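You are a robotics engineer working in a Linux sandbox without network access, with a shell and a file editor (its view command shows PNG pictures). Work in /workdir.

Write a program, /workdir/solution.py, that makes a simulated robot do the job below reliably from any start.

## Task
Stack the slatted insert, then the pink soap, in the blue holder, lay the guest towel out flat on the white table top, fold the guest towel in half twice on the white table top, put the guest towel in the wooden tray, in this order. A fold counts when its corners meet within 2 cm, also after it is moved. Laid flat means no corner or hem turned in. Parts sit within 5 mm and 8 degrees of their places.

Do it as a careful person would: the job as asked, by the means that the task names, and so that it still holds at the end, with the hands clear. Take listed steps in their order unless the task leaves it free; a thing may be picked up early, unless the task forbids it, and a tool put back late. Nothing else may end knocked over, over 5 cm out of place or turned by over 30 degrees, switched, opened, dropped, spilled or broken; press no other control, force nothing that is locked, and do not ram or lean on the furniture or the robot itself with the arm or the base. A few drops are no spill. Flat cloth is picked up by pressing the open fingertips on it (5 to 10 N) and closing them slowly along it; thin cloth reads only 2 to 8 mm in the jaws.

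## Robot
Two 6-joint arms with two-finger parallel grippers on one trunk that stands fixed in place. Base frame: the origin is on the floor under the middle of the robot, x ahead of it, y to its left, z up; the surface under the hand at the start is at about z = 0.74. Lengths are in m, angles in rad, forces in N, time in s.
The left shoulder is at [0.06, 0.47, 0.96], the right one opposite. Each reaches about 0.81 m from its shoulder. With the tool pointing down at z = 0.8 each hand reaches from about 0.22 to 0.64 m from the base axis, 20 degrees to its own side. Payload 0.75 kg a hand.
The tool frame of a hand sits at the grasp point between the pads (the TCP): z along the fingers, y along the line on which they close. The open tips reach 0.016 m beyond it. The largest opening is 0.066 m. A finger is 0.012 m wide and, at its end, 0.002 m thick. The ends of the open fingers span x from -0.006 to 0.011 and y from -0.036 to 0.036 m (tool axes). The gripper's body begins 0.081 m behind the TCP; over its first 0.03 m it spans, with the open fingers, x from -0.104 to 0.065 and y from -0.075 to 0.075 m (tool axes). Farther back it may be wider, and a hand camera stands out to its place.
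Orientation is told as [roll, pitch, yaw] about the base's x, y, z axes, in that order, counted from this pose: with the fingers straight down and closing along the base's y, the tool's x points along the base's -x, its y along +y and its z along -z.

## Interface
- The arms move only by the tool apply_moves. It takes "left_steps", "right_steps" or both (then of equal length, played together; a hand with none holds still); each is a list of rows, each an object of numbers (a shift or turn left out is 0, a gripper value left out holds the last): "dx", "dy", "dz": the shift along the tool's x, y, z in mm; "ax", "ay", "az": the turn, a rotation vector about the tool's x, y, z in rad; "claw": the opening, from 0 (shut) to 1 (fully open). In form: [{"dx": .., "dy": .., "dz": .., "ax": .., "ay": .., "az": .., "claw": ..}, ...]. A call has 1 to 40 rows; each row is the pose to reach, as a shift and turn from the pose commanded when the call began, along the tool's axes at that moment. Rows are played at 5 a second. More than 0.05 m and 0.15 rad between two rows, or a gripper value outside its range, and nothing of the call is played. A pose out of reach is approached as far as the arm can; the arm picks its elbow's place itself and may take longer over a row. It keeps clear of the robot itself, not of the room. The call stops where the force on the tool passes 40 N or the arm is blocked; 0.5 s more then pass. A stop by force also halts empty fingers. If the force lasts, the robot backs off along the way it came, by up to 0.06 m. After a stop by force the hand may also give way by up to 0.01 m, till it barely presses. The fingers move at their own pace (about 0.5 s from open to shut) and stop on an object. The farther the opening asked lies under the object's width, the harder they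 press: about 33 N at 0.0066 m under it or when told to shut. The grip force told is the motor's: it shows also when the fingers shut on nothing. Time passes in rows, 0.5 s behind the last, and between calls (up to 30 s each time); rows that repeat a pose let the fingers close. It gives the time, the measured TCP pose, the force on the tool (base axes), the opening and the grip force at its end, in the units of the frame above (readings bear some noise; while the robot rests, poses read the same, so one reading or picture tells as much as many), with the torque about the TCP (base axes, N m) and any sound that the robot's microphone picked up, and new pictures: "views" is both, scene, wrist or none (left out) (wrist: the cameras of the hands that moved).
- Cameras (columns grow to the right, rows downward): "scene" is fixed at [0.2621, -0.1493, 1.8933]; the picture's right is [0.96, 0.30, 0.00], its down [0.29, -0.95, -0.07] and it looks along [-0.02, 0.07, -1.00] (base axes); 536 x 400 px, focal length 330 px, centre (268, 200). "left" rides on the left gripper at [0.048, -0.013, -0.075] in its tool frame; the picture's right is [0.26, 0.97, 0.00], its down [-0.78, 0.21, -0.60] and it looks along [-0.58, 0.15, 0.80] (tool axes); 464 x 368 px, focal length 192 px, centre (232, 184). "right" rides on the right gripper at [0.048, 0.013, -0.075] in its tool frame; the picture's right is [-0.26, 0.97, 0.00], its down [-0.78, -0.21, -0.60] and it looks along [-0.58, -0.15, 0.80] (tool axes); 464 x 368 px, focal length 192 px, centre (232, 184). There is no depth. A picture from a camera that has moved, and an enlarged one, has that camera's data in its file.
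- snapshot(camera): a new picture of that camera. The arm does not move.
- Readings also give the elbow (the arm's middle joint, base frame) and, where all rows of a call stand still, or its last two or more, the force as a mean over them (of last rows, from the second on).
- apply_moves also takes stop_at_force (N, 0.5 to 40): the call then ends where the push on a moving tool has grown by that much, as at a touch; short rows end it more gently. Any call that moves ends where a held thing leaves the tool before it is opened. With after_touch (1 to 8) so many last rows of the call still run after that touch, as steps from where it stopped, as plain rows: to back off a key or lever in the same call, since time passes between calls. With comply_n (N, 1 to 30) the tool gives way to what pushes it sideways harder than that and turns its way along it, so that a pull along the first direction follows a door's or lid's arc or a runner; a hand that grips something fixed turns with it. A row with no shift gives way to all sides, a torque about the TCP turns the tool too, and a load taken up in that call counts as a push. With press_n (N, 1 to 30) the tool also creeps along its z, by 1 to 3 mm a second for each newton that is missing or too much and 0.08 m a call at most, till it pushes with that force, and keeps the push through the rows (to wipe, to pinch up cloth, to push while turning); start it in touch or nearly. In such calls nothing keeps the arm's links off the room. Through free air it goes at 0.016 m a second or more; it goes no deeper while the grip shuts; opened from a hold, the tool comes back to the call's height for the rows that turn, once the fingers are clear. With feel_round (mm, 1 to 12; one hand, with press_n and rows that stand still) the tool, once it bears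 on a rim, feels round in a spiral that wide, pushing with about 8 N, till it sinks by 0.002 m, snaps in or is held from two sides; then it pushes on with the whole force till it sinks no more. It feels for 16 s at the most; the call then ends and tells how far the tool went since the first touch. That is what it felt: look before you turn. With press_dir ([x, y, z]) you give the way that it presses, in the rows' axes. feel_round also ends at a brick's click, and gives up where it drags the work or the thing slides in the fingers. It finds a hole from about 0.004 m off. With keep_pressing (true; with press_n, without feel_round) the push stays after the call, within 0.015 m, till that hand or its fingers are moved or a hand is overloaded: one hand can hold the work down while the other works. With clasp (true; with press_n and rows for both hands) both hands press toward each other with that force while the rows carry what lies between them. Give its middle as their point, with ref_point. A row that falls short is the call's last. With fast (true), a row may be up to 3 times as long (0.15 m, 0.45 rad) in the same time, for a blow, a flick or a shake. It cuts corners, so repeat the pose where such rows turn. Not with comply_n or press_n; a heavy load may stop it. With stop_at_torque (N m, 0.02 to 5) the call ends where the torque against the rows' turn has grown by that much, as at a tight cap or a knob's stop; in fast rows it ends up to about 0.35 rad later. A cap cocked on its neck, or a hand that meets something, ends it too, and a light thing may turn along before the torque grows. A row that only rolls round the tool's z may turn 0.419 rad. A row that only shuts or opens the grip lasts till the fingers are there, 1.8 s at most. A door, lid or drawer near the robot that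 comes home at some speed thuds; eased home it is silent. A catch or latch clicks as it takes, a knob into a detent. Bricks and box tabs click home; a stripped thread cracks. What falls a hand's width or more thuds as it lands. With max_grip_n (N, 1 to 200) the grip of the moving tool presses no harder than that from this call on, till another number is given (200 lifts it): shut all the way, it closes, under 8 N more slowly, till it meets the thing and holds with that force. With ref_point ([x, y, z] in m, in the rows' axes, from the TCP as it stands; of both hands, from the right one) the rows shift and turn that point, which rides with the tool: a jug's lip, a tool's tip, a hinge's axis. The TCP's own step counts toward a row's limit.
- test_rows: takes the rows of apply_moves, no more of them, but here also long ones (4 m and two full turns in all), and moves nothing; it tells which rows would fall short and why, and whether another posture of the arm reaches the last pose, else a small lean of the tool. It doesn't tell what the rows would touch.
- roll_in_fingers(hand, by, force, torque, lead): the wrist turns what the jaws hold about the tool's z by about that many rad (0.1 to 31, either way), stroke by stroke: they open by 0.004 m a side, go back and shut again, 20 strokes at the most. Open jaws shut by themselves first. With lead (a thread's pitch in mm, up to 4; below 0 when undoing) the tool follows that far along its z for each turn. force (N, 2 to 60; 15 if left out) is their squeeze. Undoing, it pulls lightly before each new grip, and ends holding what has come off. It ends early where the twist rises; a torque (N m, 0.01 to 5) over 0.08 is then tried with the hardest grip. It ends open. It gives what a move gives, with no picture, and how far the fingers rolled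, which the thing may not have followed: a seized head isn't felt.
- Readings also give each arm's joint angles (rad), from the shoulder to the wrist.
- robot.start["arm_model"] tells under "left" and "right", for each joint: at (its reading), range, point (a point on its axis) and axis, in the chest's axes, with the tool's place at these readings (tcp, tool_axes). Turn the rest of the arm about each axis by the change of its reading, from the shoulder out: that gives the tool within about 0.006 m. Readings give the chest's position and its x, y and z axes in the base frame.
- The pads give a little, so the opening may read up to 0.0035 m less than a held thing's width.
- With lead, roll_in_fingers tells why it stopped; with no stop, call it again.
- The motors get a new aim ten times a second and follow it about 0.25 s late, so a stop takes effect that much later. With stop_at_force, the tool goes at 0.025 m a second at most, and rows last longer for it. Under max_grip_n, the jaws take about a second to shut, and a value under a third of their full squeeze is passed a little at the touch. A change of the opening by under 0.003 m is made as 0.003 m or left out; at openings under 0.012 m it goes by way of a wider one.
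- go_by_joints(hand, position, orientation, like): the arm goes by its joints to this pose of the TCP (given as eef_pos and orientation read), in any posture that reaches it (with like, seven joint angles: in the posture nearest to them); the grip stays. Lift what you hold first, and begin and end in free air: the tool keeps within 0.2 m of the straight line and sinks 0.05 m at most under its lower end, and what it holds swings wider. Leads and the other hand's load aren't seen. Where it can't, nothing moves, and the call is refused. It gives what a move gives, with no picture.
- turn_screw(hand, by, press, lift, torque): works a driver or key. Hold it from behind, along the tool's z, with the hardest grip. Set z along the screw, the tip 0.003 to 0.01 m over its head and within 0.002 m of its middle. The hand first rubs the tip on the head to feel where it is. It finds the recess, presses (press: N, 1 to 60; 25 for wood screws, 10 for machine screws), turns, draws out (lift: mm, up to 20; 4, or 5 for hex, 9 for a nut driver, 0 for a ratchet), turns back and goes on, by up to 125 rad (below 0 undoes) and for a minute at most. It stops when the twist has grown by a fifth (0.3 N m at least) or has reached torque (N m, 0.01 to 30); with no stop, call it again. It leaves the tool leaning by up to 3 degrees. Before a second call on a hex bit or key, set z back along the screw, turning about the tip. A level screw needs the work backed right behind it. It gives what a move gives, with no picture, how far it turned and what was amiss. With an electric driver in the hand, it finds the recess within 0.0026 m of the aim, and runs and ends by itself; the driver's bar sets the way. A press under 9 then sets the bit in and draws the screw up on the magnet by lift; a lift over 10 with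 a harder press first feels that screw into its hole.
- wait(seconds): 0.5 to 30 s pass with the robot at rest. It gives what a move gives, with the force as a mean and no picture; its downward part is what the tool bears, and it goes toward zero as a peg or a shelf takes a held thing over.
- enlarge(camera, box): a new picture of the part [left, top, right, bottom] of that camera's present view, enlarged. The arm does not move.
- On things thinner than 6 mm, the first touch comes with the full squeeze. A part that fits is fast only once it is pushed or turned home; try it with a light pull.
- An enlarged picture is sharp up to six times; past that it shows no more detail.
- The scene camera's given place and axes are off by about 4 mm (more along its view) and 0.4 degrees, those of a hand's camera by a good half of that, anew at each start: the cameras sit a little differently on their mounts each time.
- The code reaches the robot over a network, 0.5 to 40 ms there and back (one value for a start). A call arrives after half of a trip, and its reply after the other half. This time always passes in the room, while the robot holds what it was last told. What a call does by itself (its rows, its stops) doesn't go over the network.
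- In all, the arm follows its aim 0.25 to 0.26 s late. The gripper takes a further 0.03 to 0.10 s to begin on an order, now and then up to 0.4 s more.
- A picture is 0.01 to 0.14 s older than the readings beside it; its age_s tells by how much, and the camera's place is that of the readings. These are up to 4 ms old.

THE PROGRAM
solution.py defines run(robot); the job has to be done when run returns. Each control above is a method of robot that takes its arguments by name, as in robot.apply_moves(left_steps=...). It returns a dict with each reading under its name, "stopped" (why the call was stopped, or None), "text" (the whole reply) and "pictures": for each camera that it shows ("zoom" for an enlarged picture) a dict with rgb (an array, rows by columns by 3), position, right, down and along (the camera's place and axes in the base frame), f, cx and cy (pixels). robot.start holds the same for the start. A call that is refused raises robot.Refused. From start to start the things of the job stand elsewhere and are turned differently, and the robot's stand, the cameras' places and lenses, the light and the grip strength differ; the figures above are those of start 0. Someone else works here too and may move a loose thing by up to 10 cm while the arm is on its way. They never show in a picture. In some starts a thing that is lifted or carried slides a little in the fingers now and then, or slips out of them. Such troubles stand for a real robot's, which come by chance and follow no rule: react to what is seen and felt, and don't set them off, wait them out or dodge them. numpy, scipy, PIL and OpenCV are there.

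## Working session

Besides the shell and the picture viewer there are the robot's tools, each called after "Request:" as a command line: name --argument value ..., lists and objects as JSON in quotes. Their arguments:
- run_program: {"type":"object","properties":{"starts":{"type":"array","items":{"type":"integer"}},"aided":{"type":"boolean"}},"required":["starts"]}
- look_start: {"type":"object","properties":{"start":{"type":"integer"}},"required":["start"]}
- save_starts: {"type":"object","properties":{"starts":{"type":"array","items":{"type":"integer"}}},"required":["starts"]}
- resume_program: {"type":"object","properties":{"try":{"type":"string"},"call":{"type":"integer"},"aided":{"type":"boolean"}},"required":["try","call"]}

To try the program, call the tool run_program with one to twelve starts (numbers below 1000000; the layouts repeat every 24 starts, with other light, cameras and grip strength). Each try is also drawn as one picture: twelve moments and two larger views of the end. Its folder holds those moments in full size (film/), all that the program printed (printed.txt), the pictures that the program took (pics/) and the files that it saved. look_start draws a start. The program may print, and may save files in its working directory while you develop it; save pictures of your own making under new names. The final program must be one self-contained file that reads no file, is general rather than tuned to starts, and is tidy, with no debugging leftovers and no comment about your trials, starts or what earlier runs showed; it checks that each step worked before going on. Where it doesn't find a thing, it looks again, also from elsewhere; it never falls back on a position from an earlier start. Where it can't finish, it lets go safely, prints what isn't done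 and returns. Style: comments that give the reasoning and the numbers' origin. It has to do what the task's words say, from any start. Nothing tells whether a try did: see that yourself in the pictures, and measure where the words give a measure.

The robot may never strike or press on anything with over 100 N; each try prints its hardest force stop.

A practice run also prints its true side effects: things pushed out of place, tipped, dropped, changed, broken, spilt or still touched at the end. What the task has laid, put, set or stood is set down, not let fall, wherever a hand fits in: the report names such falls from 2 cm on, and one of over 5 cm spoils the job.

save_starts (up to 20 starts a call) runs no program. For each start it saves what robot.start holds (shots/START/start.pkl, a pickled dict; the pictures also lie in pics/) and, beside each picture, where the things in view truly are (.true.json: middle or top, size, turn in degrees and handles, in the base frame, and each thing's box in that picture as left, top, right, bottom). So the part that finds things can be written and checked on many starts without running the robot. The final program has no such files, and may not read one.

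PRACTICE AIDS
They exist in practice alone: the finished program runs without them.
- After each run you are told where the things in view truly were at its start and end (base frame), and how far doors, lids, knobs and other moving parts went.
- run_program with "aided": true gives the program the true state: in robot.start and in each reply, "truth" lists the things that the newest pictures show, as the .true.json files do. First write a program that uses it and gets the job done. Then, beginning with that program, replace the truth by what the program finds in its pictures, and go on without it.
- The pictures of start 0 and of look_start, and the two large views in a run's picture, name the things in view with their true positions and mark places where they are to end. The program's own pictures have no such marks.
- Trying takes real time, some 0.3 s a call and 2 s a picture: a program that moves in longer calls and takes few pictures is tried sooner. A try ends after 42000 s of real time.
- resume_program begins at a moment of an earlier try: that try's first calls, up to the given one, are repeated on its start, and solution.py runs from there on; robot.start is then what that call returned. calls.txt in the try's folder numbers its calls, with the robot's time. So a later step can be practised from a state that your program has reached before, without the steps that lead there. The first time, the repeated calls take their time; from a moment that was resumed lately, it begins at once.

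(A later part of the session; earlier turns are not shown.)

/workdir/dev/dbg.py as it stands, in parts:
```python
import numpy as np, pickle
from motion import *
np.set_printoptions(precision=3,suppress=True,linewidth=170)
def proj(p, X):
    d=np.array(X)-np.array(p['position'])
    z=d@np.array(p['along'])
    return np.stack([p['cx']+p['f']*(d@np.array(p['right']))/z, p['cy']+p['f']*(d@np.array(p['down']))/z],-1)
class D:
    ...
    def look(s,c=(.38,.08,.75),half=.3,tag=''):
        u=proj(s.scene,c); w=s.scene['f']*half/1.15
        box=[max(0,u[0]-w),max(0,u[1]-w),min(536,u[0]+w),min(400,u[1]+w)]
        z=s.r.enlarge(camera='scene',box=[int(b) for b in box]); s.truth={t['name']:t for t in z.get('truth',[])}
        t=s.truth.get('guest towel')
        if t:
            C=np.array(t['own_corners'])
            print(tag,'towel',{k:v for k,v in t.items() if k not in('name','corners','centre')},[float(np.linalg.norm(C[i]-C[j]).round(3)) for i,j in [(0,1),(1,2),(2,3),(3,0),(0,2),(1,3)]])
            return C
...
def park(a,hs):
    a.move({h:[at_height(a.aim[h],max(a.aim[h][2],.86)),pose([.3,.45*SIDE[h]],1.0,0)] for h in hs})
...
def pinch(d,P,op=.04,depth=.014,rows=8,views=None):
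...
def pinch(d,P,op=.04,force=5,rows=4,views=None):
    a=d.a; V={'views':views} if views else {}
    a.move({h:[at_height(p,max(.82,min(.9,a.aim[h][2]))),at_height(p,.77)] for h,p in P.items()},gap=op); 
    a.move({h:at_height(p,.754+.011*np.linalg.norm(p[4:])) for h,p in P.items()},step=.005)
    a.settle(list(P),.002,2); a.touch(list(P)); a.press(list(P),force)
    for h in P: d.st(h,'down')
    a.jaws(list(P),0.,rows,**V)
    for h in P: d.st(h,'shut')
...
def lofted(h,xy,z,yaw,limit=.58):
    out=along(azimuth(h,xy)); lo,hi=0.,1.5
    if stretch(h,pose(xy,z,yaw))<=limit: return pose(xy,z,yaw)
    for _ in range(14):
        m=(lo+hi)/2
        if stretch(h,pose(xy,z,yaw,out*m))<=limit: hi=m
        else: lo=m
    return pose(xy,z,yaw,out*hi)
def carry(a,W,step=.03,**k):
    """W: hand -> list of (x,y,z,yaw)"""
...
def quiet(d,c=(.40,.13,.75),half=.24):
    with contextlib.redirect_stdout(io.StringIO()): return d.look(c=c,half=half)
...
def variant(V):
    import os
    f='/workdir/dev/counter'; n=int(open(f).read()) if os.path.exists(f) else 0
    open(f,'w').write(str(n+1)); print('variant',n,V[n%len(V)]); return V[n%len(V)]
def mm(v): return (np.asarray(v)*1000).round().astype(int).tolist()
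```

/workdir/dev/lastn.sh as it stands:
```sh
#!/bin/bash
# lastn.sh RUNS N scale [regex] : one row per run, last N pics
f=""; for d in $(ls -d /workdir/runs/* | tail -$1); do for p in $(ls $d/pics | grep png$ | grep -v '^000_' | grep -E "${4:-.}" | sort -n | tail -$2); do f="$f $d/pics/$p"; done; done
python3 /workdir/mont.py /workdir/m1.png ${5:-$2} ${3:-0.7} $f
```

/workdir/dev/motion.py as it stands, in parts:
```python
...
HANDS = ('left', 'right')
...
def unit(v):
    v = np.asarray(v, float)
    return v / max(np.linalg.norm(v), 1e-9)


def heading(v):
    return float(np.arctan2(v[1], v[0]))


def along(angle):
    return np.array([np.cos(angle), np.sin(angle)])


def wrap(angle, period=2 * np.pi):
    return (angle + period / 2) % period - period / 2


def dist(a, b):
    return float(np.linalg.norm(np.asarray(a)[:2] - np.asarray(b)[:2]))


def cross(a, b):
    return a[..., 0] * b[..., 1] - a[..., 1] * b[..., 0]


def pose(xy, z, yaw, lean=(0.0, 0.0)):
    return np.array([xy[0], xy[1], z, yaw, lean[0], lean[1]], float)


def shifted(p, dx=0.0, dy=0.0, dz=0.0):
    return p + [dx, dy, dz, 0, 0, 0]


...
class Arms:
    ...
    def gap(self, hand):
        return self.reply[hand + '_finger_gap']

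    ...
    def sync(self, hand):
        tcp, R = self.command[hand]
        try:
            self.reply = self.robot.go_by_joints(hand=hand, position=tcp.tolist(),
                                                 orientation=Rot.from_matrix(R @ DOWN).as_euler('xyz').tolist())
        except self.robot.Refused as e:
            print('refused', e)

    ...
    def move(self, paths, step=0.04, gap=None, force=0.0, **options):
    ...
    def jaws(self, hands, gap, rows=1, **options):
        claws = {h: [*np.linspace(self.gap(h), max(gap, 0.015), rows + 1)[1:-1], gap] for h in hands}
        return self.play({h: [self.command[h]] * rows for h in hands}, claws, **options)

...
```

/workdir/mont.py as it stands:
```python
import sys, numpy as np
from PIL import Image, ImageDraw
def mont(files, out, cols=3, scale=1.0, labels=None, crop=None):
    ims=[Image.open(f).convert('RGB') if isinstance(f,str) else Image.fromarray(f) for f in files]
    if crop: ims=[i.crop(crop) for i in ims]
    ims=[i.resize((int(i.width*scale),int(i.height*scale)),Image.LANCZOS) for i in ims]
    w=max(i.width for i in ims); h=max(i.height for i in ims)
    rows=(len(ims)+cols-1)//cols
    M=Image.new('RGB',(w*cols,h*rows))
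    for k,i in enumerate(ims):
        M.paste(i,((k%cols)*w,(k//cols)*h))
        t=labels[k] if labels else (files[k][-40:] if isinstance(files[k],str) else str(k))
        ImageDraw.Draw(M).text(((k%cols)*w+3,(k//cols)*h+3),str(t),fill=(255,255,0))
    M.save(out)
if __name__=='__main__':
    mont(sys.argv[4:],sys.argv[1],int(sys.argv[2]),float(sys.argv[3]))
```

View /workdir/m1.png

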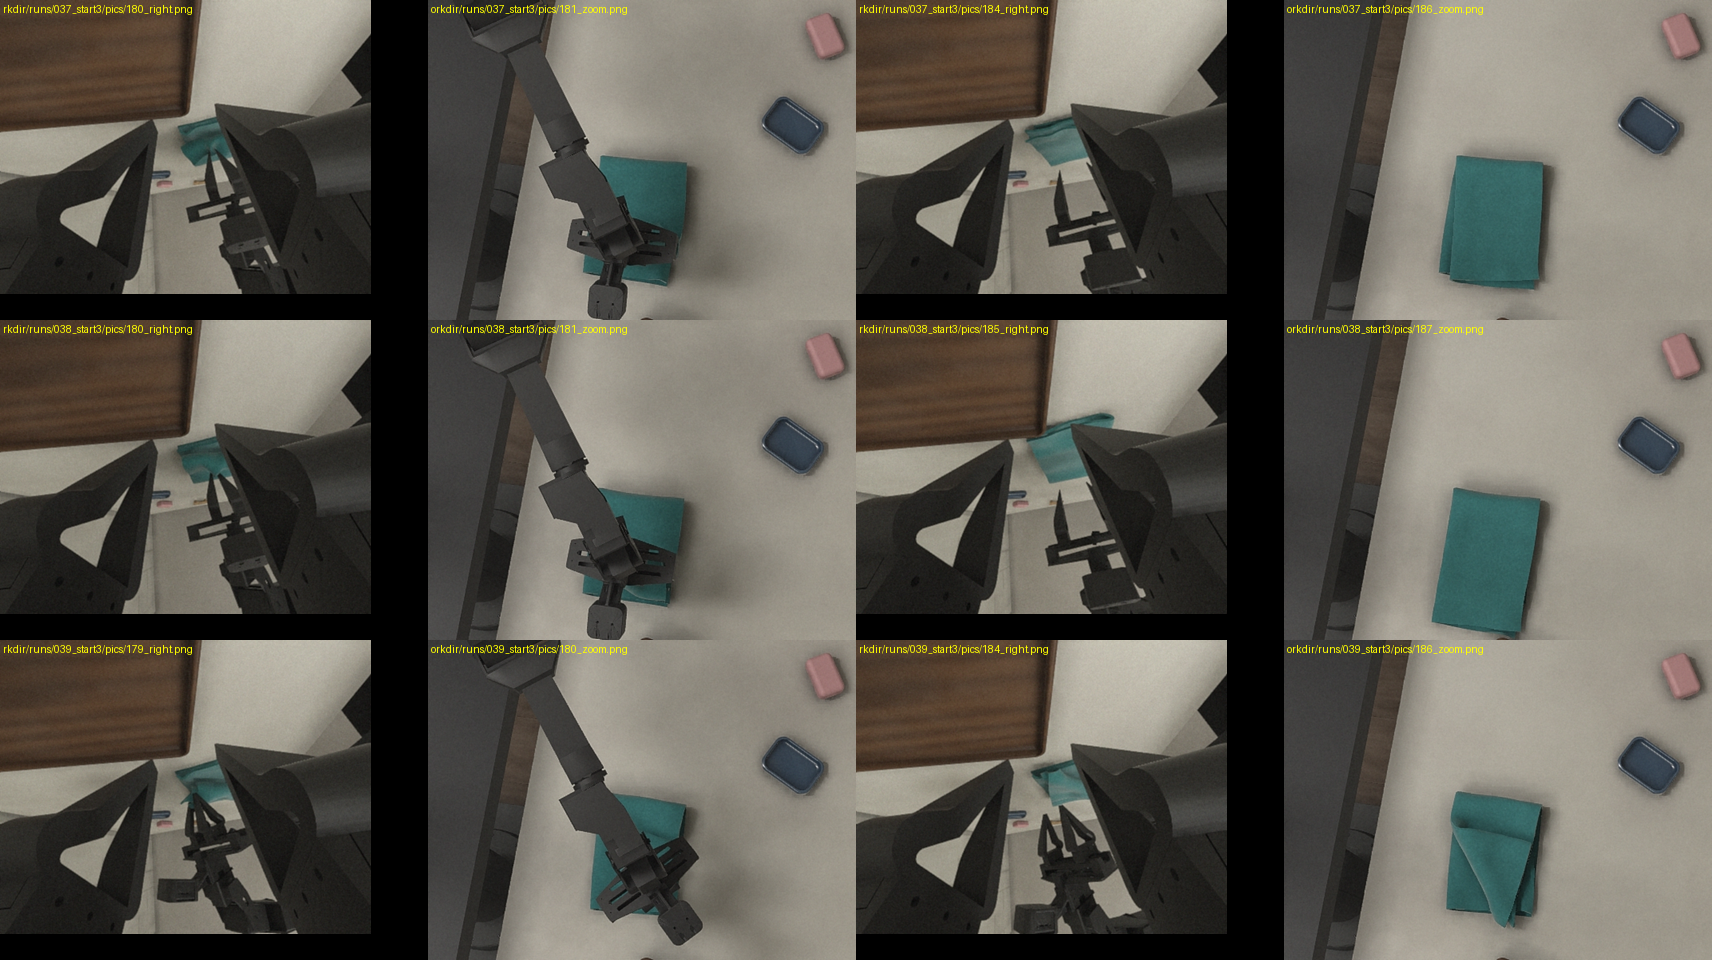

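```bash
cd /workdir
tail -1 runs/038*/calls.txt; rm -f dev/counter; cat > solution.py <<'E'
import sys; sys.path.insert(0,'/workdir/dev')
from dbg import *
def run(robot):
    a=Arms(robot); d=D(a); L,R='left','right'
    for h in HANDS: a.sync(h)
    op,zr=variant([(.05,.775),(.04,.765)])
    C=quiet(d); shift=(C[1]+C[2]-C[0]-C[3])[:2]/2; print('shift',mm(shift))
    p=np.array([C[[0,3],0].mean()-.062,C[0,1]+.012])
    pinch(d,{R:pose(p,.746,1.57)},op=op,f=7,grip=15,views='wrist')
    q=p+shift
    carry(a,{R:[(*p,.77,1.57),(*(q+[0,.02]),.84,1.57),(*(q+[0,.075]),.87,1.57),(*(q+[0,.09]),.85,1.57),(*(q+[0,.04]),.82,1.57)]},step=.02,views='wrist')
    C=quiet(d); print('back',mm(C-C[1]),mm(C[1]),a.gap(R))
    carry(a,{R:[(*(q+[0,.008]),.79,1.57),(*q,zr,1.57)]},step=.01)
    C=quiet(d); print('held',mm(C-C[1]),mm(C[1]),a.gap(R))
    a.jaws([R],.055,1); a.move({R:shifted(a.aim[R],dz=.04)},step=.01,views='wrist'); park(a,[R])
    C=quiet(d); print('end',mm(C-C[1]),mm(C[1]),d.truth['guest towel']['top_z'])
E
```

```text
152 246.8 s enlarge
```

Request:
resume_program --try "038_start3" --call 152 --aided true

```text
start 3: the program ran to its end; ended at 272 s after 20 calls; force stops 0; side effects: none; picture: runs/040_start3/film.png
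truly, at the start (base frame, m): soap holder middle [0.629, 0.221, 0.748], turned -28.0 degrees; slatted insert middle [0.513, 0.506, 0.748], turned 166.0 degrees; guest soap middle [0.664, 0.379, 0.753], turned 119.0 degrees; guest towel middle [0.306, 0.349, 0.761], its own corners [[0.305, 0.44, 0.743], [0.262, 0.318, 0.743], [0.317, 0.212, 0.743], [0.381, 0.451, 0.743]], 28% lying open; white table top top [0.57, 0.03, 0.74], turned -90.0 degrees; towel tray top [0.564, -0.248, 0.746], turned -107.0 degrees; wooden tray middle [0.564, -0.248, 0.751], turned -107.0 degrees
truly, at the end (base frame, m): soap holder middle [0.629, 0.221, 0.748], turned -28.0 degrees; slatted insert middle [0.513, 0.506, 0.748], turned 166.0 degrees; guest soap middle [0.664, 0.379, 0.753], turned 119.0 degrees; guest towel middle [0.405, 0.015, 0.757], its own corners [[0.443, -0.033, 0.767], [0.463, -0.068, 0.743], [0.467, -0.063, 0.747], [0.485, -0.055, 0.756]], 24% lying open; white table top top [0.57, 0.03, 0.74], turned -90.0 degrees; towel tray top [0.564, -0.248, 0.746], turned -107.0 degrees; wooden tray middle [0.564, -0.248, 0.751], turned -107.0 degrees
variant 0 (0.05, 0.775)
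shift [4, 46]
pinch right e[0 0] z5.6 F6 gap5.2 13N
back [[-28, 50, 32], [0, 0, 0], [4, 6, 5], [21, 17, 11]] [463, -68, 743] 0.0048
held [[-25, 34, 24], [0, 0, 0], [4, 5, 5], [21, 13, 15]] [463, -68, 743] 0.0048
end [[-20, 35, 24], [0, 0, 0], [4, 5, 4], [22, 13, 13]] [463, -68, 743] 0.807
```

Request:
resume_program --try "038_start3" --call 152 --aided true

```text
start 3: the program ran to its end; ended at 273 s after 20 calls; force stops 0; side effects: none; picture: runs/041_start3/film.png
truly, at the start (base frame, m): soap holder middle [0.629, 0.221, 0.748], turned -28.0 degrees; slatted insert middle [0.513, 0.506, 0.748], turned 166.0 degrees; guest soap middle [0.664, 0.379, 0.753], turned 119.0 degrees; guest towel middle [0.306, 0.349, 0.761], its own corners [[0.305, 0.44, 0.743], [0.262, 0.318, 0.743], [0.317, 0.212, 0.743], [0.381, 0.451, 0.743]], 28% lying open; white table top top [0.57, 0.03, 0.74], turned -90.0 degrees; towel tray top [0.564, -0.248, 0.746], turned -107.0 degrees; wooden tray middle [0.564, -0.248, 0.751], turned -107.0 degrees
truly, at the end (base frame, m): soap holder middle [0.629, 0.221, 0.748], turned -28.0 degrees; slatted insert middle [0.513, 0.506, 0.748], turned 166.0 degrees; guest soap middle [0.664, 0.379, 0.753], turned 119.0 degrees; guest towel middle [0.412, 0.016, 0.757], its own corners [[0.439, -0.024, 0.766], [0.479, -0.058, 0.743], [0.482, -0.052, 0.748], [0.497, -0.057, 0.765]], 24% lying open; white table top top [0.57, 0.03, 0.74], turned -90.0 degrees; towel tray top [0.564, -0.248, 0.746], turned -107.0 degrees; wooden tray middle [0.564, -0.248, 0.751], turned -107.0 degrees
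variant 1 (0.04, 0.765)
shift [4, 46]
pinch right e[-1  0] z5.4 F7 gap4.1 17N
back [[-35, 45, 30], [0, 0, 0], [4, 6, 5], [19, 1, 20]] [466, -65, 743] 0.0041
held [[-36, 37, 20], [0, 0, 0], [4, 6, 5], [17, -1, 26]] [465, -65, 743] 0.0041
end [[-40, 34, 23], [0, 0, 0], [3, 6, 5], [18, 1, 22]] [479, -58, 743] 0.802
```

```bash
cd /workdir && dev/lastn.sh 2 5 0.7 'right|zoom'
```

```text
(no output)
```

View /workdir/m1.png

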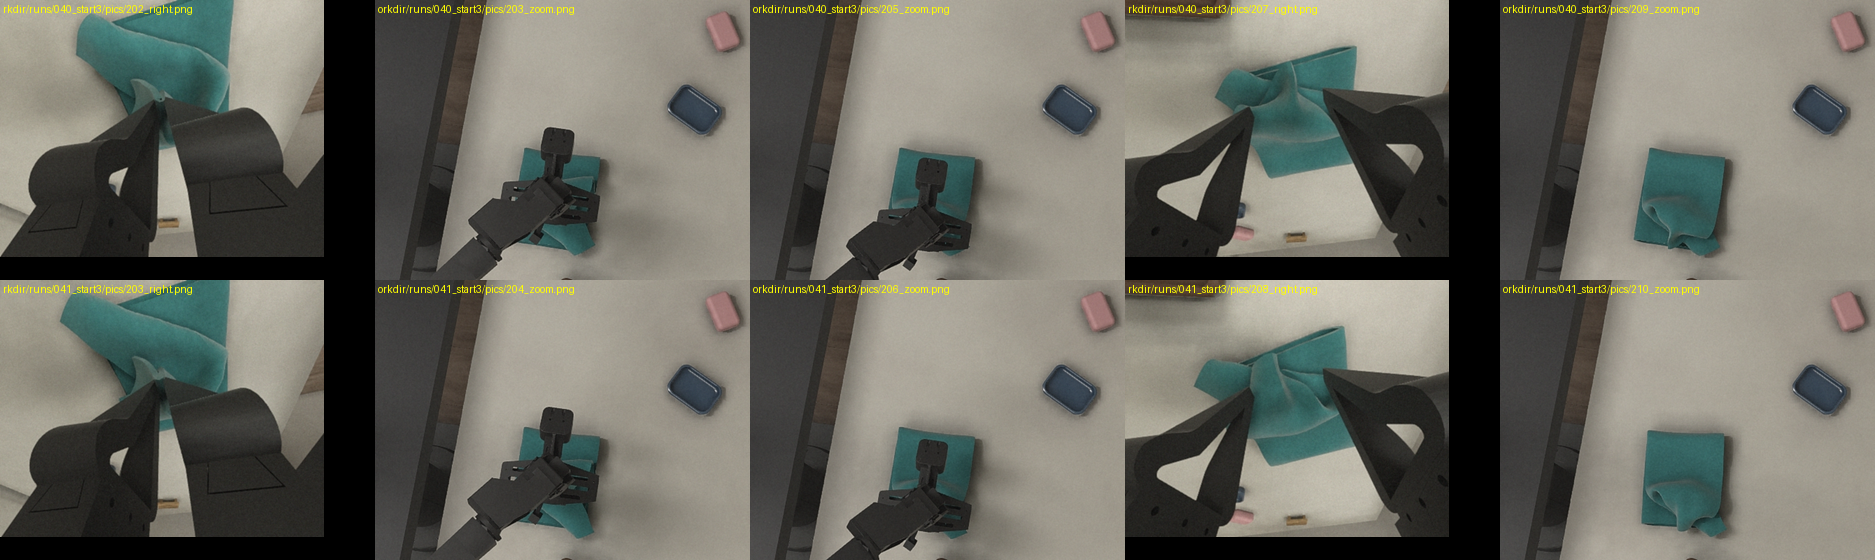

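```bash
cd /workdir; python3 mont.py m1.png 6 0.6 $(for i in $(seq 0 23); do echo shots/$i/pics/000_scene.png; done)
```

```text
(no output)
```

View /workdir/m1.png

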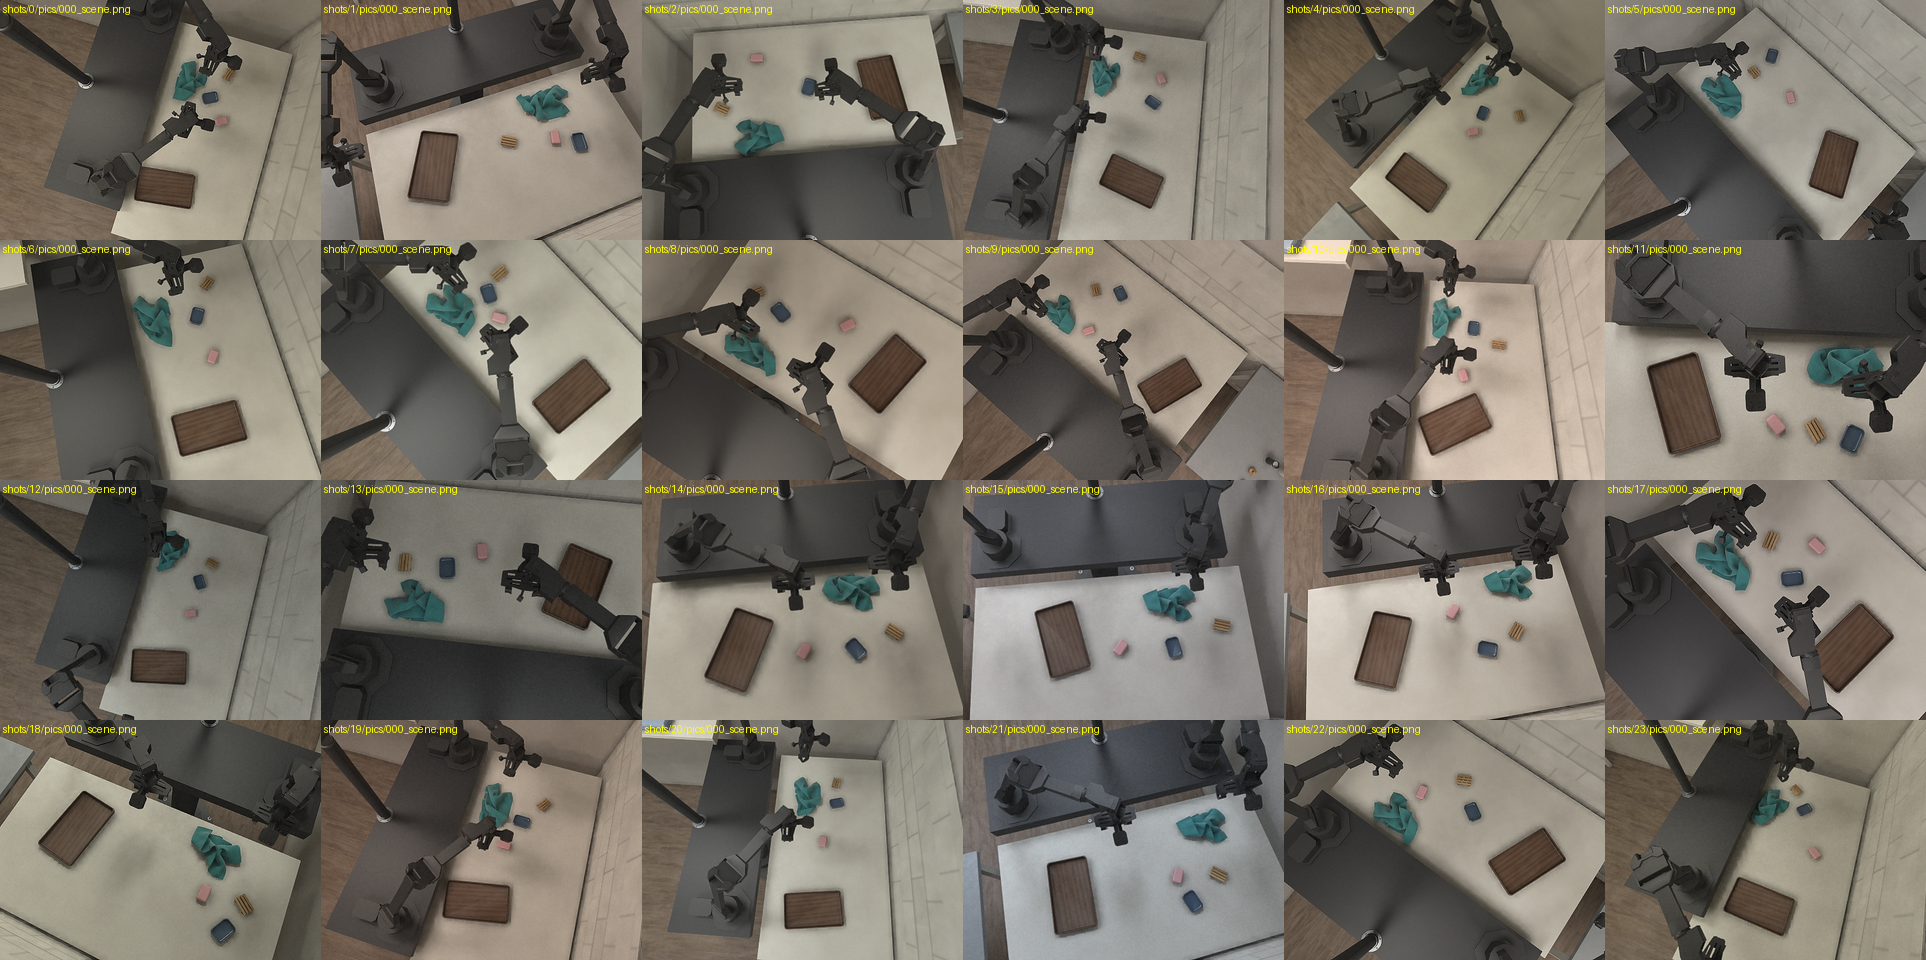

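```bash
cd /workdir && cat > dev/colstat.py <<'E'
import pickle,json,numpy as np,cv2,sys
sys.path.insert(0,'/workdir/dev')
from dbg import proj
S={}; W=[]
for i in range(40):
    st=pickle.load(open(f'shots/{i}/start.pkl','rb'))
    for c,p in st['pictures'].items():
        im=cv2.GaussianBlur(p['rgb'].astype(np.float32),(0,0),.8)+3
        lg=np.log(im); F=np.dstack([lg[...,1]-lg[...,0],lg[...,2]-lg[...,1],lg.mean(2)])
        m=F[...,2]>np.percentile(F[...,2],80); w=np.median(F[m],0); F-=w; W.append([c=='scene',*w])
        for t in json.load(open(f'shots/{i}/pics/000_{c}.true.json'))['things']:
            if 'centre' not in t: continue
            u=proj(p,t['centre']).round().astype(int)
            if 3<u[0]<F.shape[1]-4 and 3<u[1]<F.shape[0]-4:
                S.setdefault((t['name'],c=='scene'),[]).append(np.median(F[u[1]-2:u[1]+3,u[0]-2:u[0]+3].reshape(-1,3),0))
        if c=='scene': print(i,np.round(p['position'],2),round(p['f']),end=' | ') if i<24 else 0
print()
np.set_printoptions(precision=2,suppress=True)
W=np.array(W); print(np.percentile(W[W[:,0]==1,1:],[0,50,100],0).T,np.percentile(W[W[:,0]==0,1:],[0,50,100],0).T)
for k in sorted(S):
    v=np.array(S[k]); v=v[np.hypot(v[:,0],v[:,1])>.12]; print(k,len(v),np.percentile(v,[2,50,98],0).T.round(2).tolist())
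E
python3 dev/colstat.py
```

```text
0 [ 0.26 -0.15  1.89] 330 | 1 [ 0.74 -0.18  1.85] 383 | 2 [0.1  0.   1.91] 400 | 3 [ 0.5  -0.13  1.93] 338 | 4 [ 0.56 -0.28  1.89] 312 | 5 [ 0.21 -0.16  1.95] 360 | 6 [ 0.24 -0.25  1.95] 409 | 7 [ 0.23 -0.14  1.94] 427 | 8 [ 0.29 -0.1   1.93] 446 | 9 [ 0.3  -0.12  1.94] 346 | 10 [ 0.35 -0.32  1.81] 344 | 11 [ 0.43 -0.05  1.9 ] 535 | 12 [ 0.37 -0.22  1.95] 331 | 13 [0.04 0.05 1.88] 493 | 14 [ 0.71 -0.01  1.88] 435 | 15 [0.8  0.07 2.26] 550 | 16 [ 0.74 -0.11  1.89] 413 | 17 [0.25 0.01 1.86] 465 | 18 [0.8  0.2  1.86] 438 | 19 [ 0.46 -0.42  2.14] 452 | 20 [ 0.43 -0.4   1.9 ] 325 | 21 [ 0.7  -0.1   1.87] 402 | 22 [ 0.15 -0.11  1.96] 425 | 23 [ 0.47 -0.55  1.86] 350 | 
[[-0.1  -0.04  0.03]
 [-0.15 -0.09  0.01]
 [ 4.74  5.09  5.34]] [[-0.1  -0.04  0.05]
 [-0.17 -0.09 -0.  ]
 [ 4.76  5.09  5.45]]
('guest soap', False) 36 [[-0.26, -0.25, -0.14], [0.01, 0.06, 0.07], [-0.9, -0.22, -0.04]]
('guest soap', True) 40 [[-0.26, -0.25, -0.23], [0.05, 0.06, 0.07], [-0.32, -0.17, -0.07]]
('guest towel', False) 40 [[0.36, 0.55, 0.63], [0.05, 0.06, 0.07], [-0.89, -0.68, -0.43]]
('guest towel', True) 40 [[0.44, 0.54, 0.61], [0.04, 0.06, 0.07], [-0.96, -0.66, -0.47]]
('slatted insert', False) 33 [[-0.21, -0.19, -0.17], [-0.31, -0.27, -0.23], [-0.79, -0.59, -0.39]]
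('slatted insert', True) 39 [[-0.2, -0.18, -0.16], [-0.29, -0.26, -0.22], [-0.81, -0.61, -0.41]]
('soap holder', False) 39 [[0.11, 0.18, 0.21], [0.15, 0.21, 0.24], [-0.96, -0.79, -0.66]]
('soap holder', True) 40 [[0.17, 0.21, 0.26], [0.21, 0.23, 0.26], [-1.0, -0.84, -0.76]]
('wooden tray', False) 15 [[-0.26, -0.23, -0.19], [-0.2, -0.16, -0.12], [-1.11, -0.95, -0.82]]
('wooden tray', True) 28 [[-0.24, -0.19, -0.14], [-0.17, -0.11, -0.06], [-1.02, -0.84, -0.62]]
```

```bash
cd /workdir; tail -1 runs/037*/calls.txt; rm -f dev/counter; cat > solution.py <<'E'
import sys; sys.path.insert(0,'/workdir/dev')
from dbg import *
def run(robot):
    a=Arms(robot); d=D(a); L,R='left','right'
    for h in HANDS: a.sync(h)
    dy,yaw=variant([(.095,-1.57),(.095,0),(.035,-1.57)])
    def rep(t):
        C=quiet(d); print(t,mm(C-C[1]),mm(C[1]),a.gap(L),d.truth['guest towel']['top_z']); return C
    C=rep('start')
    a.move({R:pose([.42,-.17],.86,1.57,[0,.75])})
    p=np.array([.412,C[1,1]+dy])
    pinch(d,{L:lofted(L,p,.756,yaw,.588)},op=.066,f=9,grip=20)
    q=p+[0,.1]
    carry(a,{L:[(*p,.84,yaw),(*q,.84,yaw)]},step=.02); robot.snapshot(camera=R)
    rep('up')
    carry(a,{L:[(*q,.758,yaw)]},step=.01)
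    a.jaws([L],.066,1); a.move({L:shifted(a.aim[L],dz=.05)},step=.01); robot.snapshot(camera=R); park(a,HANDS)
    rep('end')
E
```

```text
152 252.0 s enlarge
```

Request:
resume_program --try "037_start3" --call 152 --aided true

```text
start 3: the program ran to its end; ended at 282 s after 20 calls; force stops 0; side effects: none; picture: runs/042_start3/film.png
truly, at the start (base frame, m): soap holder middle [0.629, 0.221, 0.748], turned -28.0 degrees; slatted insert middle [0.513, 0.506, 0.748], turned 166.0 degrees; guest soap middle [0.664, 0.379, 0.753], turned 119.0 degrees; guest towel middle [0.306, 0.349, 0.761], its own corners [[0.305, 0.44, 0.743], [0.262, 0.318, 0.743], [0.317, 0.212, 0.743], [0.381, 0.451, 0.743]], 28% lying open; white table top top [0.57, 0.03, 0.74], turned -90.0 degrees; towel tray top [0.564, -0.248, 0.746], turned -107.0 degrees; wooden tray middle [0.564, -0.248, 0.751], turned -107.0 degrees
truly, at the end (base frame, m): soap holder middle [0.629, 0.221, 0.748], turned -28.0 degrees; slatted insert middle [0.513, 0.506, 0.748], turned 166.0 degrees; guest soap middle [0.664, 0.379, 0.753], turned 119.0 degrees; guest towel middle [0.413, 0.135, 0.757], its own corners [[0.461, 0.082, 0.748], [0.467, 0.031, 0.748], [0.432, 0.058, 0.749], [0.442, 0.061, 0.747]], 25% lying open; white table top top [0.57, 0.03, 0.74], turned -90.0 degrees; towel tray top [0.564, -0.248, 0.746], turned -107.0 degrees; wooden tray middle [0.564, -0.248, 0.751], turned -107.0 degrees
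variant 0 (0.095, -1.57)
start [[23, 14, 21], [0, 0, 0], [3, 5, 5], [17, -2, 7]] [467, -63, 743] 0.0503 0.773
pinch left e[-4 -2] z15.1 F8 gap14.8 14N
up [[-14, 49, 28], [0, 0, 0], [-42, 26, 22], [-24, 28, 15]] [471, 28, 750] 0.0126 0.858
end [[-6, 51, 0], [0, 0, 0], [-35, 27, 1], [-25, 30, -1]] [467, 31, 748] 0.0659 0.793
```

Request:
resume_program --try "037_start3" --call 152 --aided true

```text
start 3: the program ran to its end; ended at 283 s after 21 calls; force stops 0; side effects: none; picture: runs/043_start3/film.png
truly, at the start (base frame, m): soap holder middle [0.629, 0.221, 0.748], turned -28.0 degrees; slatted insert middle [0.513, 0.506, 0.748], turned 166.0 degrees; guest soap middle [0.664, 0.379, 0.753], turned 119.0 degrees; guest towel middle [0.306, 0.349, 0.761], its own corners [[0.305, 0.44, 0.743], [0.262, 0.318, 0.743], [0.317, 0.212, 0.743], [0.381, 0.451, 0.743]], 28% lying open; white table top top [0.57, 0.03, 0.74], turned -90.0 degrees; towel tray top [0.564, -0.248, 0.746], turned -107.0 degrees; wooden tray middle [0.564, -0.248, 0.751], turned -107.0 degrees
truly, at the end (base frame, m): soap holder middle [0.629, 0.221, 0.748], turned -28.0 degrees; slatted insert middle [0.513, 0.506, 0.748], turned 166.0 degrees; guest soap middle [0.664, 0.379, 0.753], turned 119.0 degrees; guest towel middle [0.412, 0.128, 0.76], its own corners [[0.496, 0.063, 0.756], [0.472, 0.075, 0.743], [0.478, 0.08, 0.747], [0.488, 0.052, 0.743]], 22% lying open; white table top top [0.57, 0.03, 0.74], turned -90.0 degrees; towel tray top [0.564, -0.248, 0.746], turned -107.0 degrees; wooden tray middle [0.564, -0.248, 0.751], turned -107.0 degrees
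variant 1 (0.095, 0)
start [[23, 14, 21], [0, 0, 0], [3, 5, 5], [17, -2, 7]] [467, -63, 743] 0.0503 0.773
pinch left e[-3 -2] z15.7 F7 gap15.9 19N
up [[22, -16, 53], [0, 0, 0], [5, 6, 14], [15, -13, 20]] [472, 106, 743] 0.0155 0.859
end [[24, -12, 13], [0, 0, 0], [6, 5, 4], [16, -23, 0]] [472, 75, 743] 0.0659 0.796
```

Request:
resume_program --try "037_start3" --call 152 --aided true

```text
start 3: the program ran to its end; ended at 283 s after 21 calls; force stops 0; side effects: none; picture: runs/044_start3/film.png
truly, at the start (base frame, m): soap holder middle [0.629, 0.221, 0.748], turned -28.0 degrees; slatted insert middle [0.513, 0.506, 0.748], turned 166.0 degrees; guest soap middle [0.664, 0.379, 0.753], turned 119.0 degrees; guest towel middle [0.306, 0.349, 0.761], its own corners [[0.305, 0.44, 0.743], [0.262, 0.318, 0.743], [0.317, 0.212, 0.743], [0.381, 0.451, 0.743]], 28% lying open; white table top top [0.57, 0.03, 0.74], turned -90.0 degrees; towel tray top [0.564, -0.248, 0.746], turned -107.0 degrees; wooden tray middle [0.564, -0.248, 0.751], turned -107.0 degrees
truly, at the end (base frame, m): soap holder middle [0.629, 0.221, 0.748], turned -28.0 degrees; slatted insert middle [0.513, 0.506, 0.748], turned 166.0 degrees; guest soap middle [0.664, 0.379, 0.753], turned 119.0 degrees; guest towel middle [0.405, 0.099, 0.765], its own corners [[0.475, 0.048, 0.767], [0.432, 0.041, 0.75], [0.432, 0.039, 0.756], [0.457, 0.036, 0.745]], 17% lying open; white table top top [0.57, 0.03, 0.74], turned -90.0 degrees; towel tray top [0.564, -0.248, 0.746], turned -107.0 degrees; wooden tray middle [0.564, -0.248, 0.751], turned -107.0 degrees
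variant 2 (0.035, -1.57)
start [[23, 14, 21], [0, 0, 0], [3, 5, 5], [17, -2, 7]] [467, -63, 743] 0.0503 0.773
pinch left e[-1  0] z17.8 F7 gap19.6 17N
up [[27, 6, 22], [0, 0, 0], [1, 0, 10], [15, -9, 11]] [425, 38, 788] 0.0159 0.864
end [[43, 7, 17], [0, 0, 0], [0, -2, 6], [25, -5, -5]] [432, 41, 750] 0.0655 0.804
```

```bash
cd /workdir && dev/lastn.sh 3 4 0.8 'right|zoom'
```

```text
(no output)
```

View /workdir/m1.png

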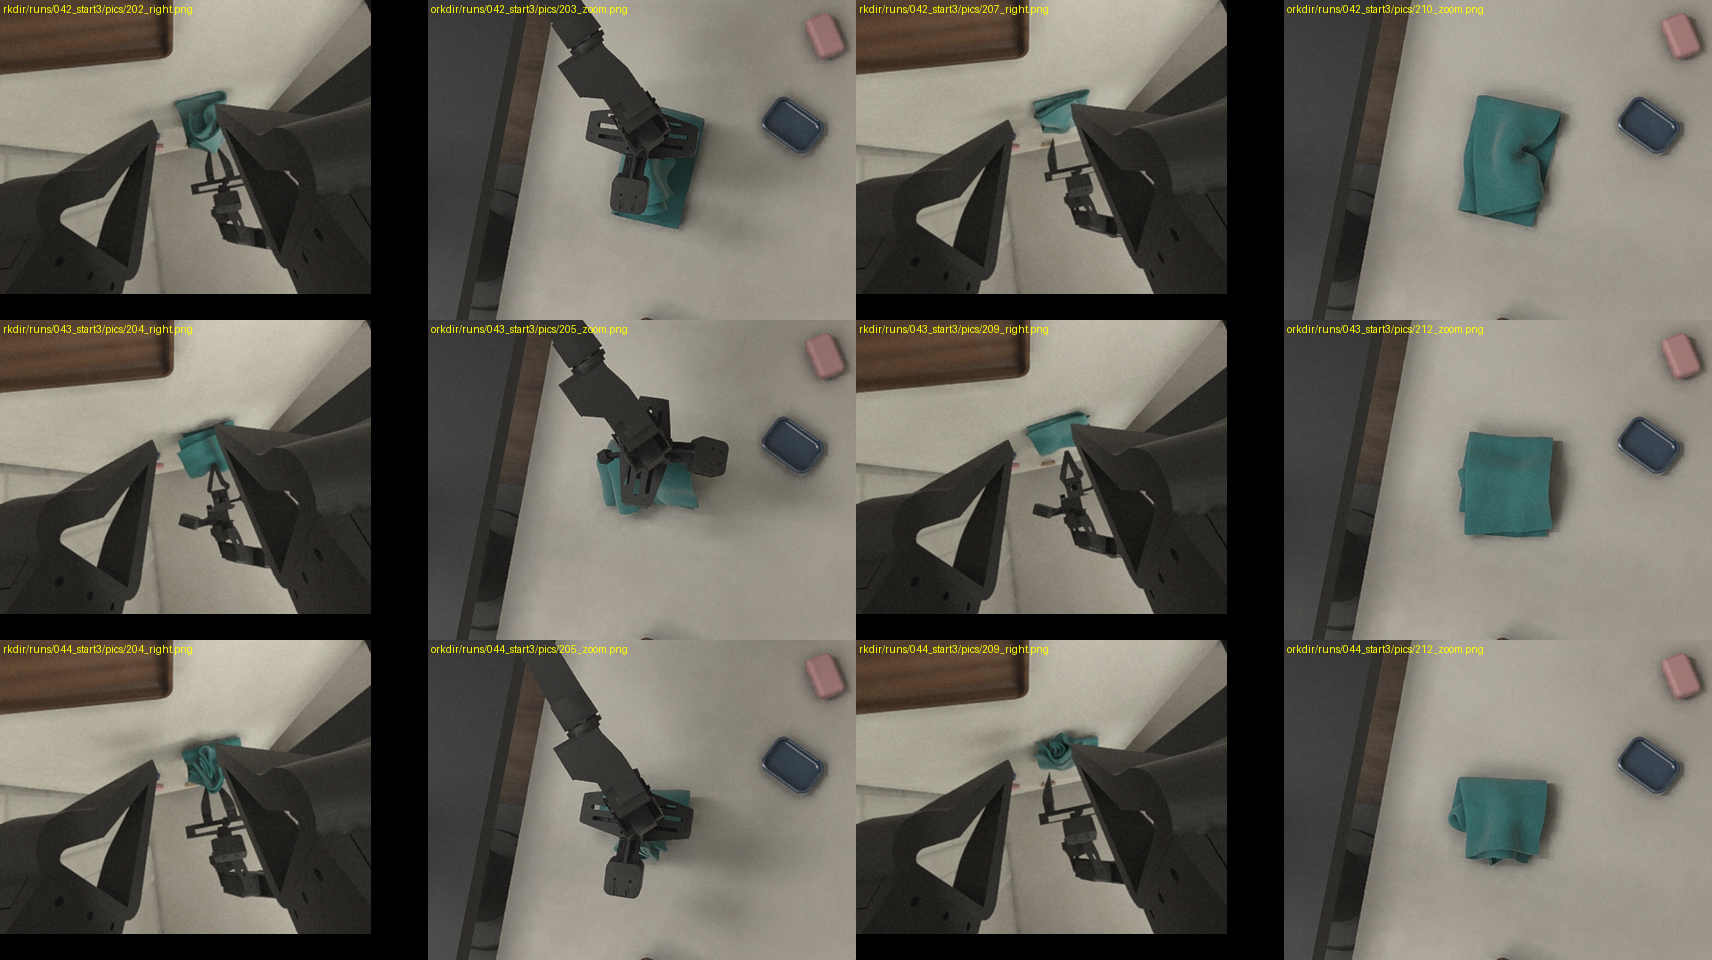

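```bash
cd /workdir; cat > dev/vision.py <<'E'
import cv2
from motion import *

# ---------------------------------------------------------------- pictures
COLOURS = {'soap': (-0.25, 0.06), 'insert': (-0.19, -0.26), 'holder': (0.20, 0.23), 'tray': (-0.21, -0.13)}


class View:
    def __init__(self, picture, white=None):
        self.origin = np.array(picture['position'], float)
        self.axes = np.array([picture['right'], picture['down'], picture['along']], float)
        self.focal, self.centre = picture['f'], np.array([picture['cx'], picture['cy']]) - 0.5
        log = np.log(cv2.GaussianBlur(np.asarray(picture['rgb'], np.float32), (0, 0), 0.8) + 3)
        tone = np.dstack([log[..., 1] - log[..., 0], log[..., 2] - log[..., 1], log.mean(2)])
        if white is None:
            plain = tone[np.hypot(tone[..., 0] + 0.04, tone[..., 1] + 0.08) < 0.15]
            white = np.median(plain[plain[:, 2] >= np.percentile(plain[:, 2], 80)], 0)
        self.white, self.tone = white, tone - white

    def pixel(self, points):
        d = (np.asarray(points) - self.origin) @ self.axes.T
        return self.centre + self.focal * d[..., :2] / np.maximum(d[..., 2:], 1e-3)

    def ground(self, pixels, z):
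        uv = (np.asarray(pixels, float) - self.centre) / self.focal
        ray = uv @ self.axes[:2] + self.axes[2]
        return self.origin[:2] + ray[..., :2] * (z - self.origin[2]) / np.minimum(ray[..., 2:], -0.02)

    def mask(self, thing):
        a, b = self.tone[..., 0], self.tone[..., 1]
        if thing == 'towel':
            return (a > 0.2) & (b < 0.5 * a + 0.02)
        colour = np.array(COLOURS[thing])
        share = self.tone[..., :2] @ colour / (colour @ colour)
        return (share > 0.42) & (abs(cross(unit(colour), self.tone[..., :2])) < 0.03 + 0.07 * share)

    def outlines(self, thing, z):
        mask = cv2.morphologyEx(self.mask(thing).astype(np.uint8), cv2.MORPH_CLOSE, np.ones((3, 3), np.uint8))
        found = cv2.findContours(mask, cv2.RETR_EXTERNAL, cv2.CHAIN_APPROX_NONE)[0]
        found = sorted(found, key=cv2.contourArea, reverse=True)[:8]
        return [self.ground(c[:, 0], z) for c in found if len(c) > 12]

    def flat(self, image, centre, half, z, cell=0.001, outside=0.0):
        line = np.arange(-round(half / cell), round(half / cell) + 1) * cell
        x, y = np.meshgrid(centre[0] + line, centre[1] + line)
        uv = self.pixel(np.dstack([x, y, np.full_like(x, z)])).astype(np.float32)
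        return cv2.remap(image.astype(np.float32), uv[..., 0], uv[..., 1], cv2.INTER_LINEAR, borderValue=outside)


def area(outline):
    return abs(cv2.contourArea(outline.astype(np.float32)))


def fit_line(points):
    vx, vy, x, y = cv2.fitLine((points * 1000).astype(np.float32), cv2.DIST_HUBER, 1.5, 0.01, 0.001).ravel()
    return np.array([x, y]) / 1000, np.array([vx, vy], float)


def meet(a, b):
    return a[0] + a[1] * cross(b[0] - a[0], b[1]) / cross(a[1], b[1])


def bounding_box(outline):
    (x, y), (w, h), degrees = cv2.minAreaRect((outline * 1000).astype(np.float32))
    angle = np.radians(degrees) + (np.pi / 2 if h > w else 0)
    return np.array([x, y]) / 1000, max(w, h) / 1000, min(w, h) / 1000, wrap(angle, np.pi)


def quadrangle(outline):
    centre, length, width, angle = bounding_box(outline)
    lines = []
    for k in range(4):
        out = along(angle + k * np.pi / 2)
        across, reach = (width, length) if k % 2 == 0 else (length, width)
        d = outline - centre
        side = outline[(d @ out > reach / 4) & (abs(cross(out, d)) < across / 2 - 0.02)]
        lines.append(fit_line(side) if len(side) > 5 else (centre + out * reach / 2, np.array([-out[1], out[0]])))
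    return np.array([meet(lines[k], lines[(k + 1) % 4]) for k in range(4)])


def by_place(corners):
    """near left, near right, far right, far left"""
    right, left = np.split(corners[np.argsort(corners[:, 1])], 2)
    right, left = right[np.argsort(right[:, 0])], left[np.argsort(left[:, 0])]
    return np.array([left[0], right[0], right[1], left[1]])
E
sed -i 's/^from motion import \*/from vision import */; s/s.truth={t\[/s.zoom=z["pictures"]["zoom"]; s.truth={t[/' dev/dbg.py
rm -f dev/counter; cat > solution.py <<'E'
import sys; sys.path.insert(0,'/workdir/dev')
from dbg import *
def run(robot):
    a=Arms(robot); d=D(a); L,R='left','right'
    for h in HANDS: a.sync(h)
    op,f,dep,tilt,short=variant([(.066,9,.018,0,.07),(.066,9,.018,.7,.05),(.05,9,.014,.7,.05)])
    def rep(t):
        C=quiet(d); print(t,mm(C-C[0]),mm(C[0]),a.gap(L),d.truth['guest towel']['top_z']); return View(d.zoom)
    Q=by_place(quadrangle(rep('start').outlines('towel',.747)[0])); print(mm(Q))
    e0,e1=(Q[1]+Q[2])/2,(Q[0]+Q[3])/2; u=unit(e1-e0); n=np.array([u[1],-u[0]]); Ln=dist(e0,e1); yaw=heading(-u)
    def crease(v):
        o=np.vstack(v.outlines('towel',.757)[:2])-(e0+e1)/2; o=o[(abs(o@n)<.055)&(o@u<.04)]
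        o=o[o@u<np.percentile(o@u,10)+.012]
        p,t=fit_line(np.c_[o@n,o@u]); print('   crease at %.1f angle %.1f span'%((p[1]-p[0]*t[1]/t[0])*1000,np.degrees(t[1]/t[0])),mm(np.ptp(o@n)))
    at=lambda s,z,t:pose(e0+u*s+n*.008,z,yaw,-u*t)
    pinch(d,{L:at(dep,.746,.25)},op=op,f=f,grip=15)
    a.move({L:[at(.035,.80,.3),at(.09,.855,.3),at(.17,.875,.3),at(Ln-.16,.865,.15+tilt/2),at(Ln-short-.035,.835,tilt),at(Ln-short,.79,tilt)]},views='wrist')
    crease(rep('held'))
    a.jaws([L],.05,1); a.move({L:shifted(a.aim[L],*(u*.05*np.sin(tilt)),.05)},step=.01); park(a,[L])
    v=rep('end'); crease(v); print(mm(bounding_box(v.outlines('towel',.755)[0])[1:3]))
E
```

```text
(no output)
```

Request:
resume_program --try "035_start3" --call 132 --aided true

```text
start 3: the program ran to its end; ended at 246 s after 16 calls; force stops 0; side effects: none; picture: runs/045_start3/film.png
truly, at the start (base frame, m): soap holder middle [0.629, 0.221, 0.748], turned -28.0 degrees; slatted insert middle [0.513, 0.506, 0.748], turned 166.0 degrees; guest soap middle [0.664, 0.379, 0.753], turned 119.0 degrees; guest towel middle [0.306, 0.349, 0.761], its own corners [[0.305, 0.44, 0.743], [0.262, 0.318, 0.743], [0.317, 0.212, 0.743], [0.381, 0.451, 0.743]], 28% lying open; white table top top [0.57, 0.03, 0.74], turned -90.0 degrees; towel tray top [0.564, -0.248, 0.746], turned -107.0 degrees; wooden tray middle [0.564, -0.248, 0.751], turned -107.0 degrees
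truly, at the end (base frame, m): soap holder middle [0.629, 0.221, 0.748], turned -28.0 degrees; slatted insert middle [0.513, 0.506, 0.748], turned 166.0 degrees; guest soap middle [0.664, 0.379, 0.753], turned 119.0 degrees; guest towel middle [0.402, 0.249, 0.758], its own corners [[0.465, 0.331, 0.743], [0.438, 0.241, 0.768], [0.451, 0.256, 0.766], [0.47, 0.327, 0.75]], 23% lying open; white table top top [0.57, 0.03, 0.74], turned -90.0 degrees; towel tray top [0.564, -0.248, 0.746], turned -107.0 degrees; wooden tray middle [0.564, -0.248, 0.751], turned -107.0 degrees
variant 0 (0.066, 9, 0.018, 0, 0.07)
start [[0, 0, 0], [1, -397, 1], [-2, -392, 6], [4, -5, 8]] [466, 332, 743] 0.0403 0.76
[[333, 329], [334, -61], [468, -60], [471, 329]]
pinch left e[-2  0] z12.1 F8 gap12.9 15N
held [[0, 0, 0], [-54, -98, 31], [-33, -92, 21], [4, -4, 8]] [466, 331, 743] 0.0126 0.808
   crease at 30.0 angle 1.1 span 109
end [[0, 0, 0], [-27, -90, 25], [-14, -75, 23], [5, -4, 7]] [465, 331, 743] 0.0503 0.815
   crease at 29.9 angle 1.1 span 109
[165, 143]
```

Request:
resume_program --try "035_start3" --call 132 --aided true

```text
start 3: the program ran to its end; ended at 243 s after 16 calls; force stops 0; side effects: none; picture: runs/046_start3/film.png
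truly, at the start (base frame, m): soap holder middle [0.629, 0.221, 0.748], turned -28.0 degrees; slatted insert middle [0.513, 0.506, 0.748], turned 166.0 degrees; guest soap middle [0.664, 0.379, 0.753], turned 119.0 degrees; guest towel middle [0.306, 0.349, 0.761], its own corners [[0.305, 0.44, 0.743], [0.262, 0.318, 0.743], [0.317, 0.212, 0.743], [0.381, 0.451, 0.743]], 28% lying open; white table top top [0.57, 0.03, 0.74], turned -90.0 degrees; towel tray top [0.564, -0.248, 0.746], turned -107.0 degrees; wooden tray middle [0.564, -0.248, 0.751], turned -107.0 degrees
truly, at the end (base frame, m): soap holder middle [0.629, 0.221, 0.748], turned -28.0 degrees; slatted insert middle [0.513, 0.506, 0.748], turned 166.0 degrees; guest soap middle [0.664, 0.379, 0.753], turned 119.0 degrees; guest towel middle [0.404, 0.251, 0.757], its own corners [[0.468, 0.337, 0.743], [0.453, 0.251, 0.776], [0.458, 0.371, 0.764], [0.472, 0.333, 0.751]], 25% lying open; white table top top [0.57, 0.03, 0.74], turned -90.0 degrees; towel tray top [0.564, -0.248, 0.746], turned -107.0 degrees; wooden tray middle [0.564, -0.248, 0.751], turned -107.0 degrees
variant 1 (0.066, 9, 0.018, 0.7, 0.05)
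start [[0, 0, 0], [1, -397, 1], [-2, -392, 6], [4, -5, 8]] [466, 332, 743] 0.0403 0.76
[[333, 329], [334, -61], [468, -60], [471, 329]]
pinch left e[-2  0] z11.7 F11 gap13.3 13N
held [[0, 0, 0], [-41, -90, 42], [-36, -86, 41], [4, -4, 8]] [468, 337, 743] 0.0122 0.808
   crease at 27.3 angle 3.0 span 108
end [[0, 0, 0], [-15, -86, 33], [-10, 34, 21], [4, -4, 8]] [468, 337, 743] 0.0503 0.806
   crease at 26.6 angle 2.8 span 108
[215, 144]
```

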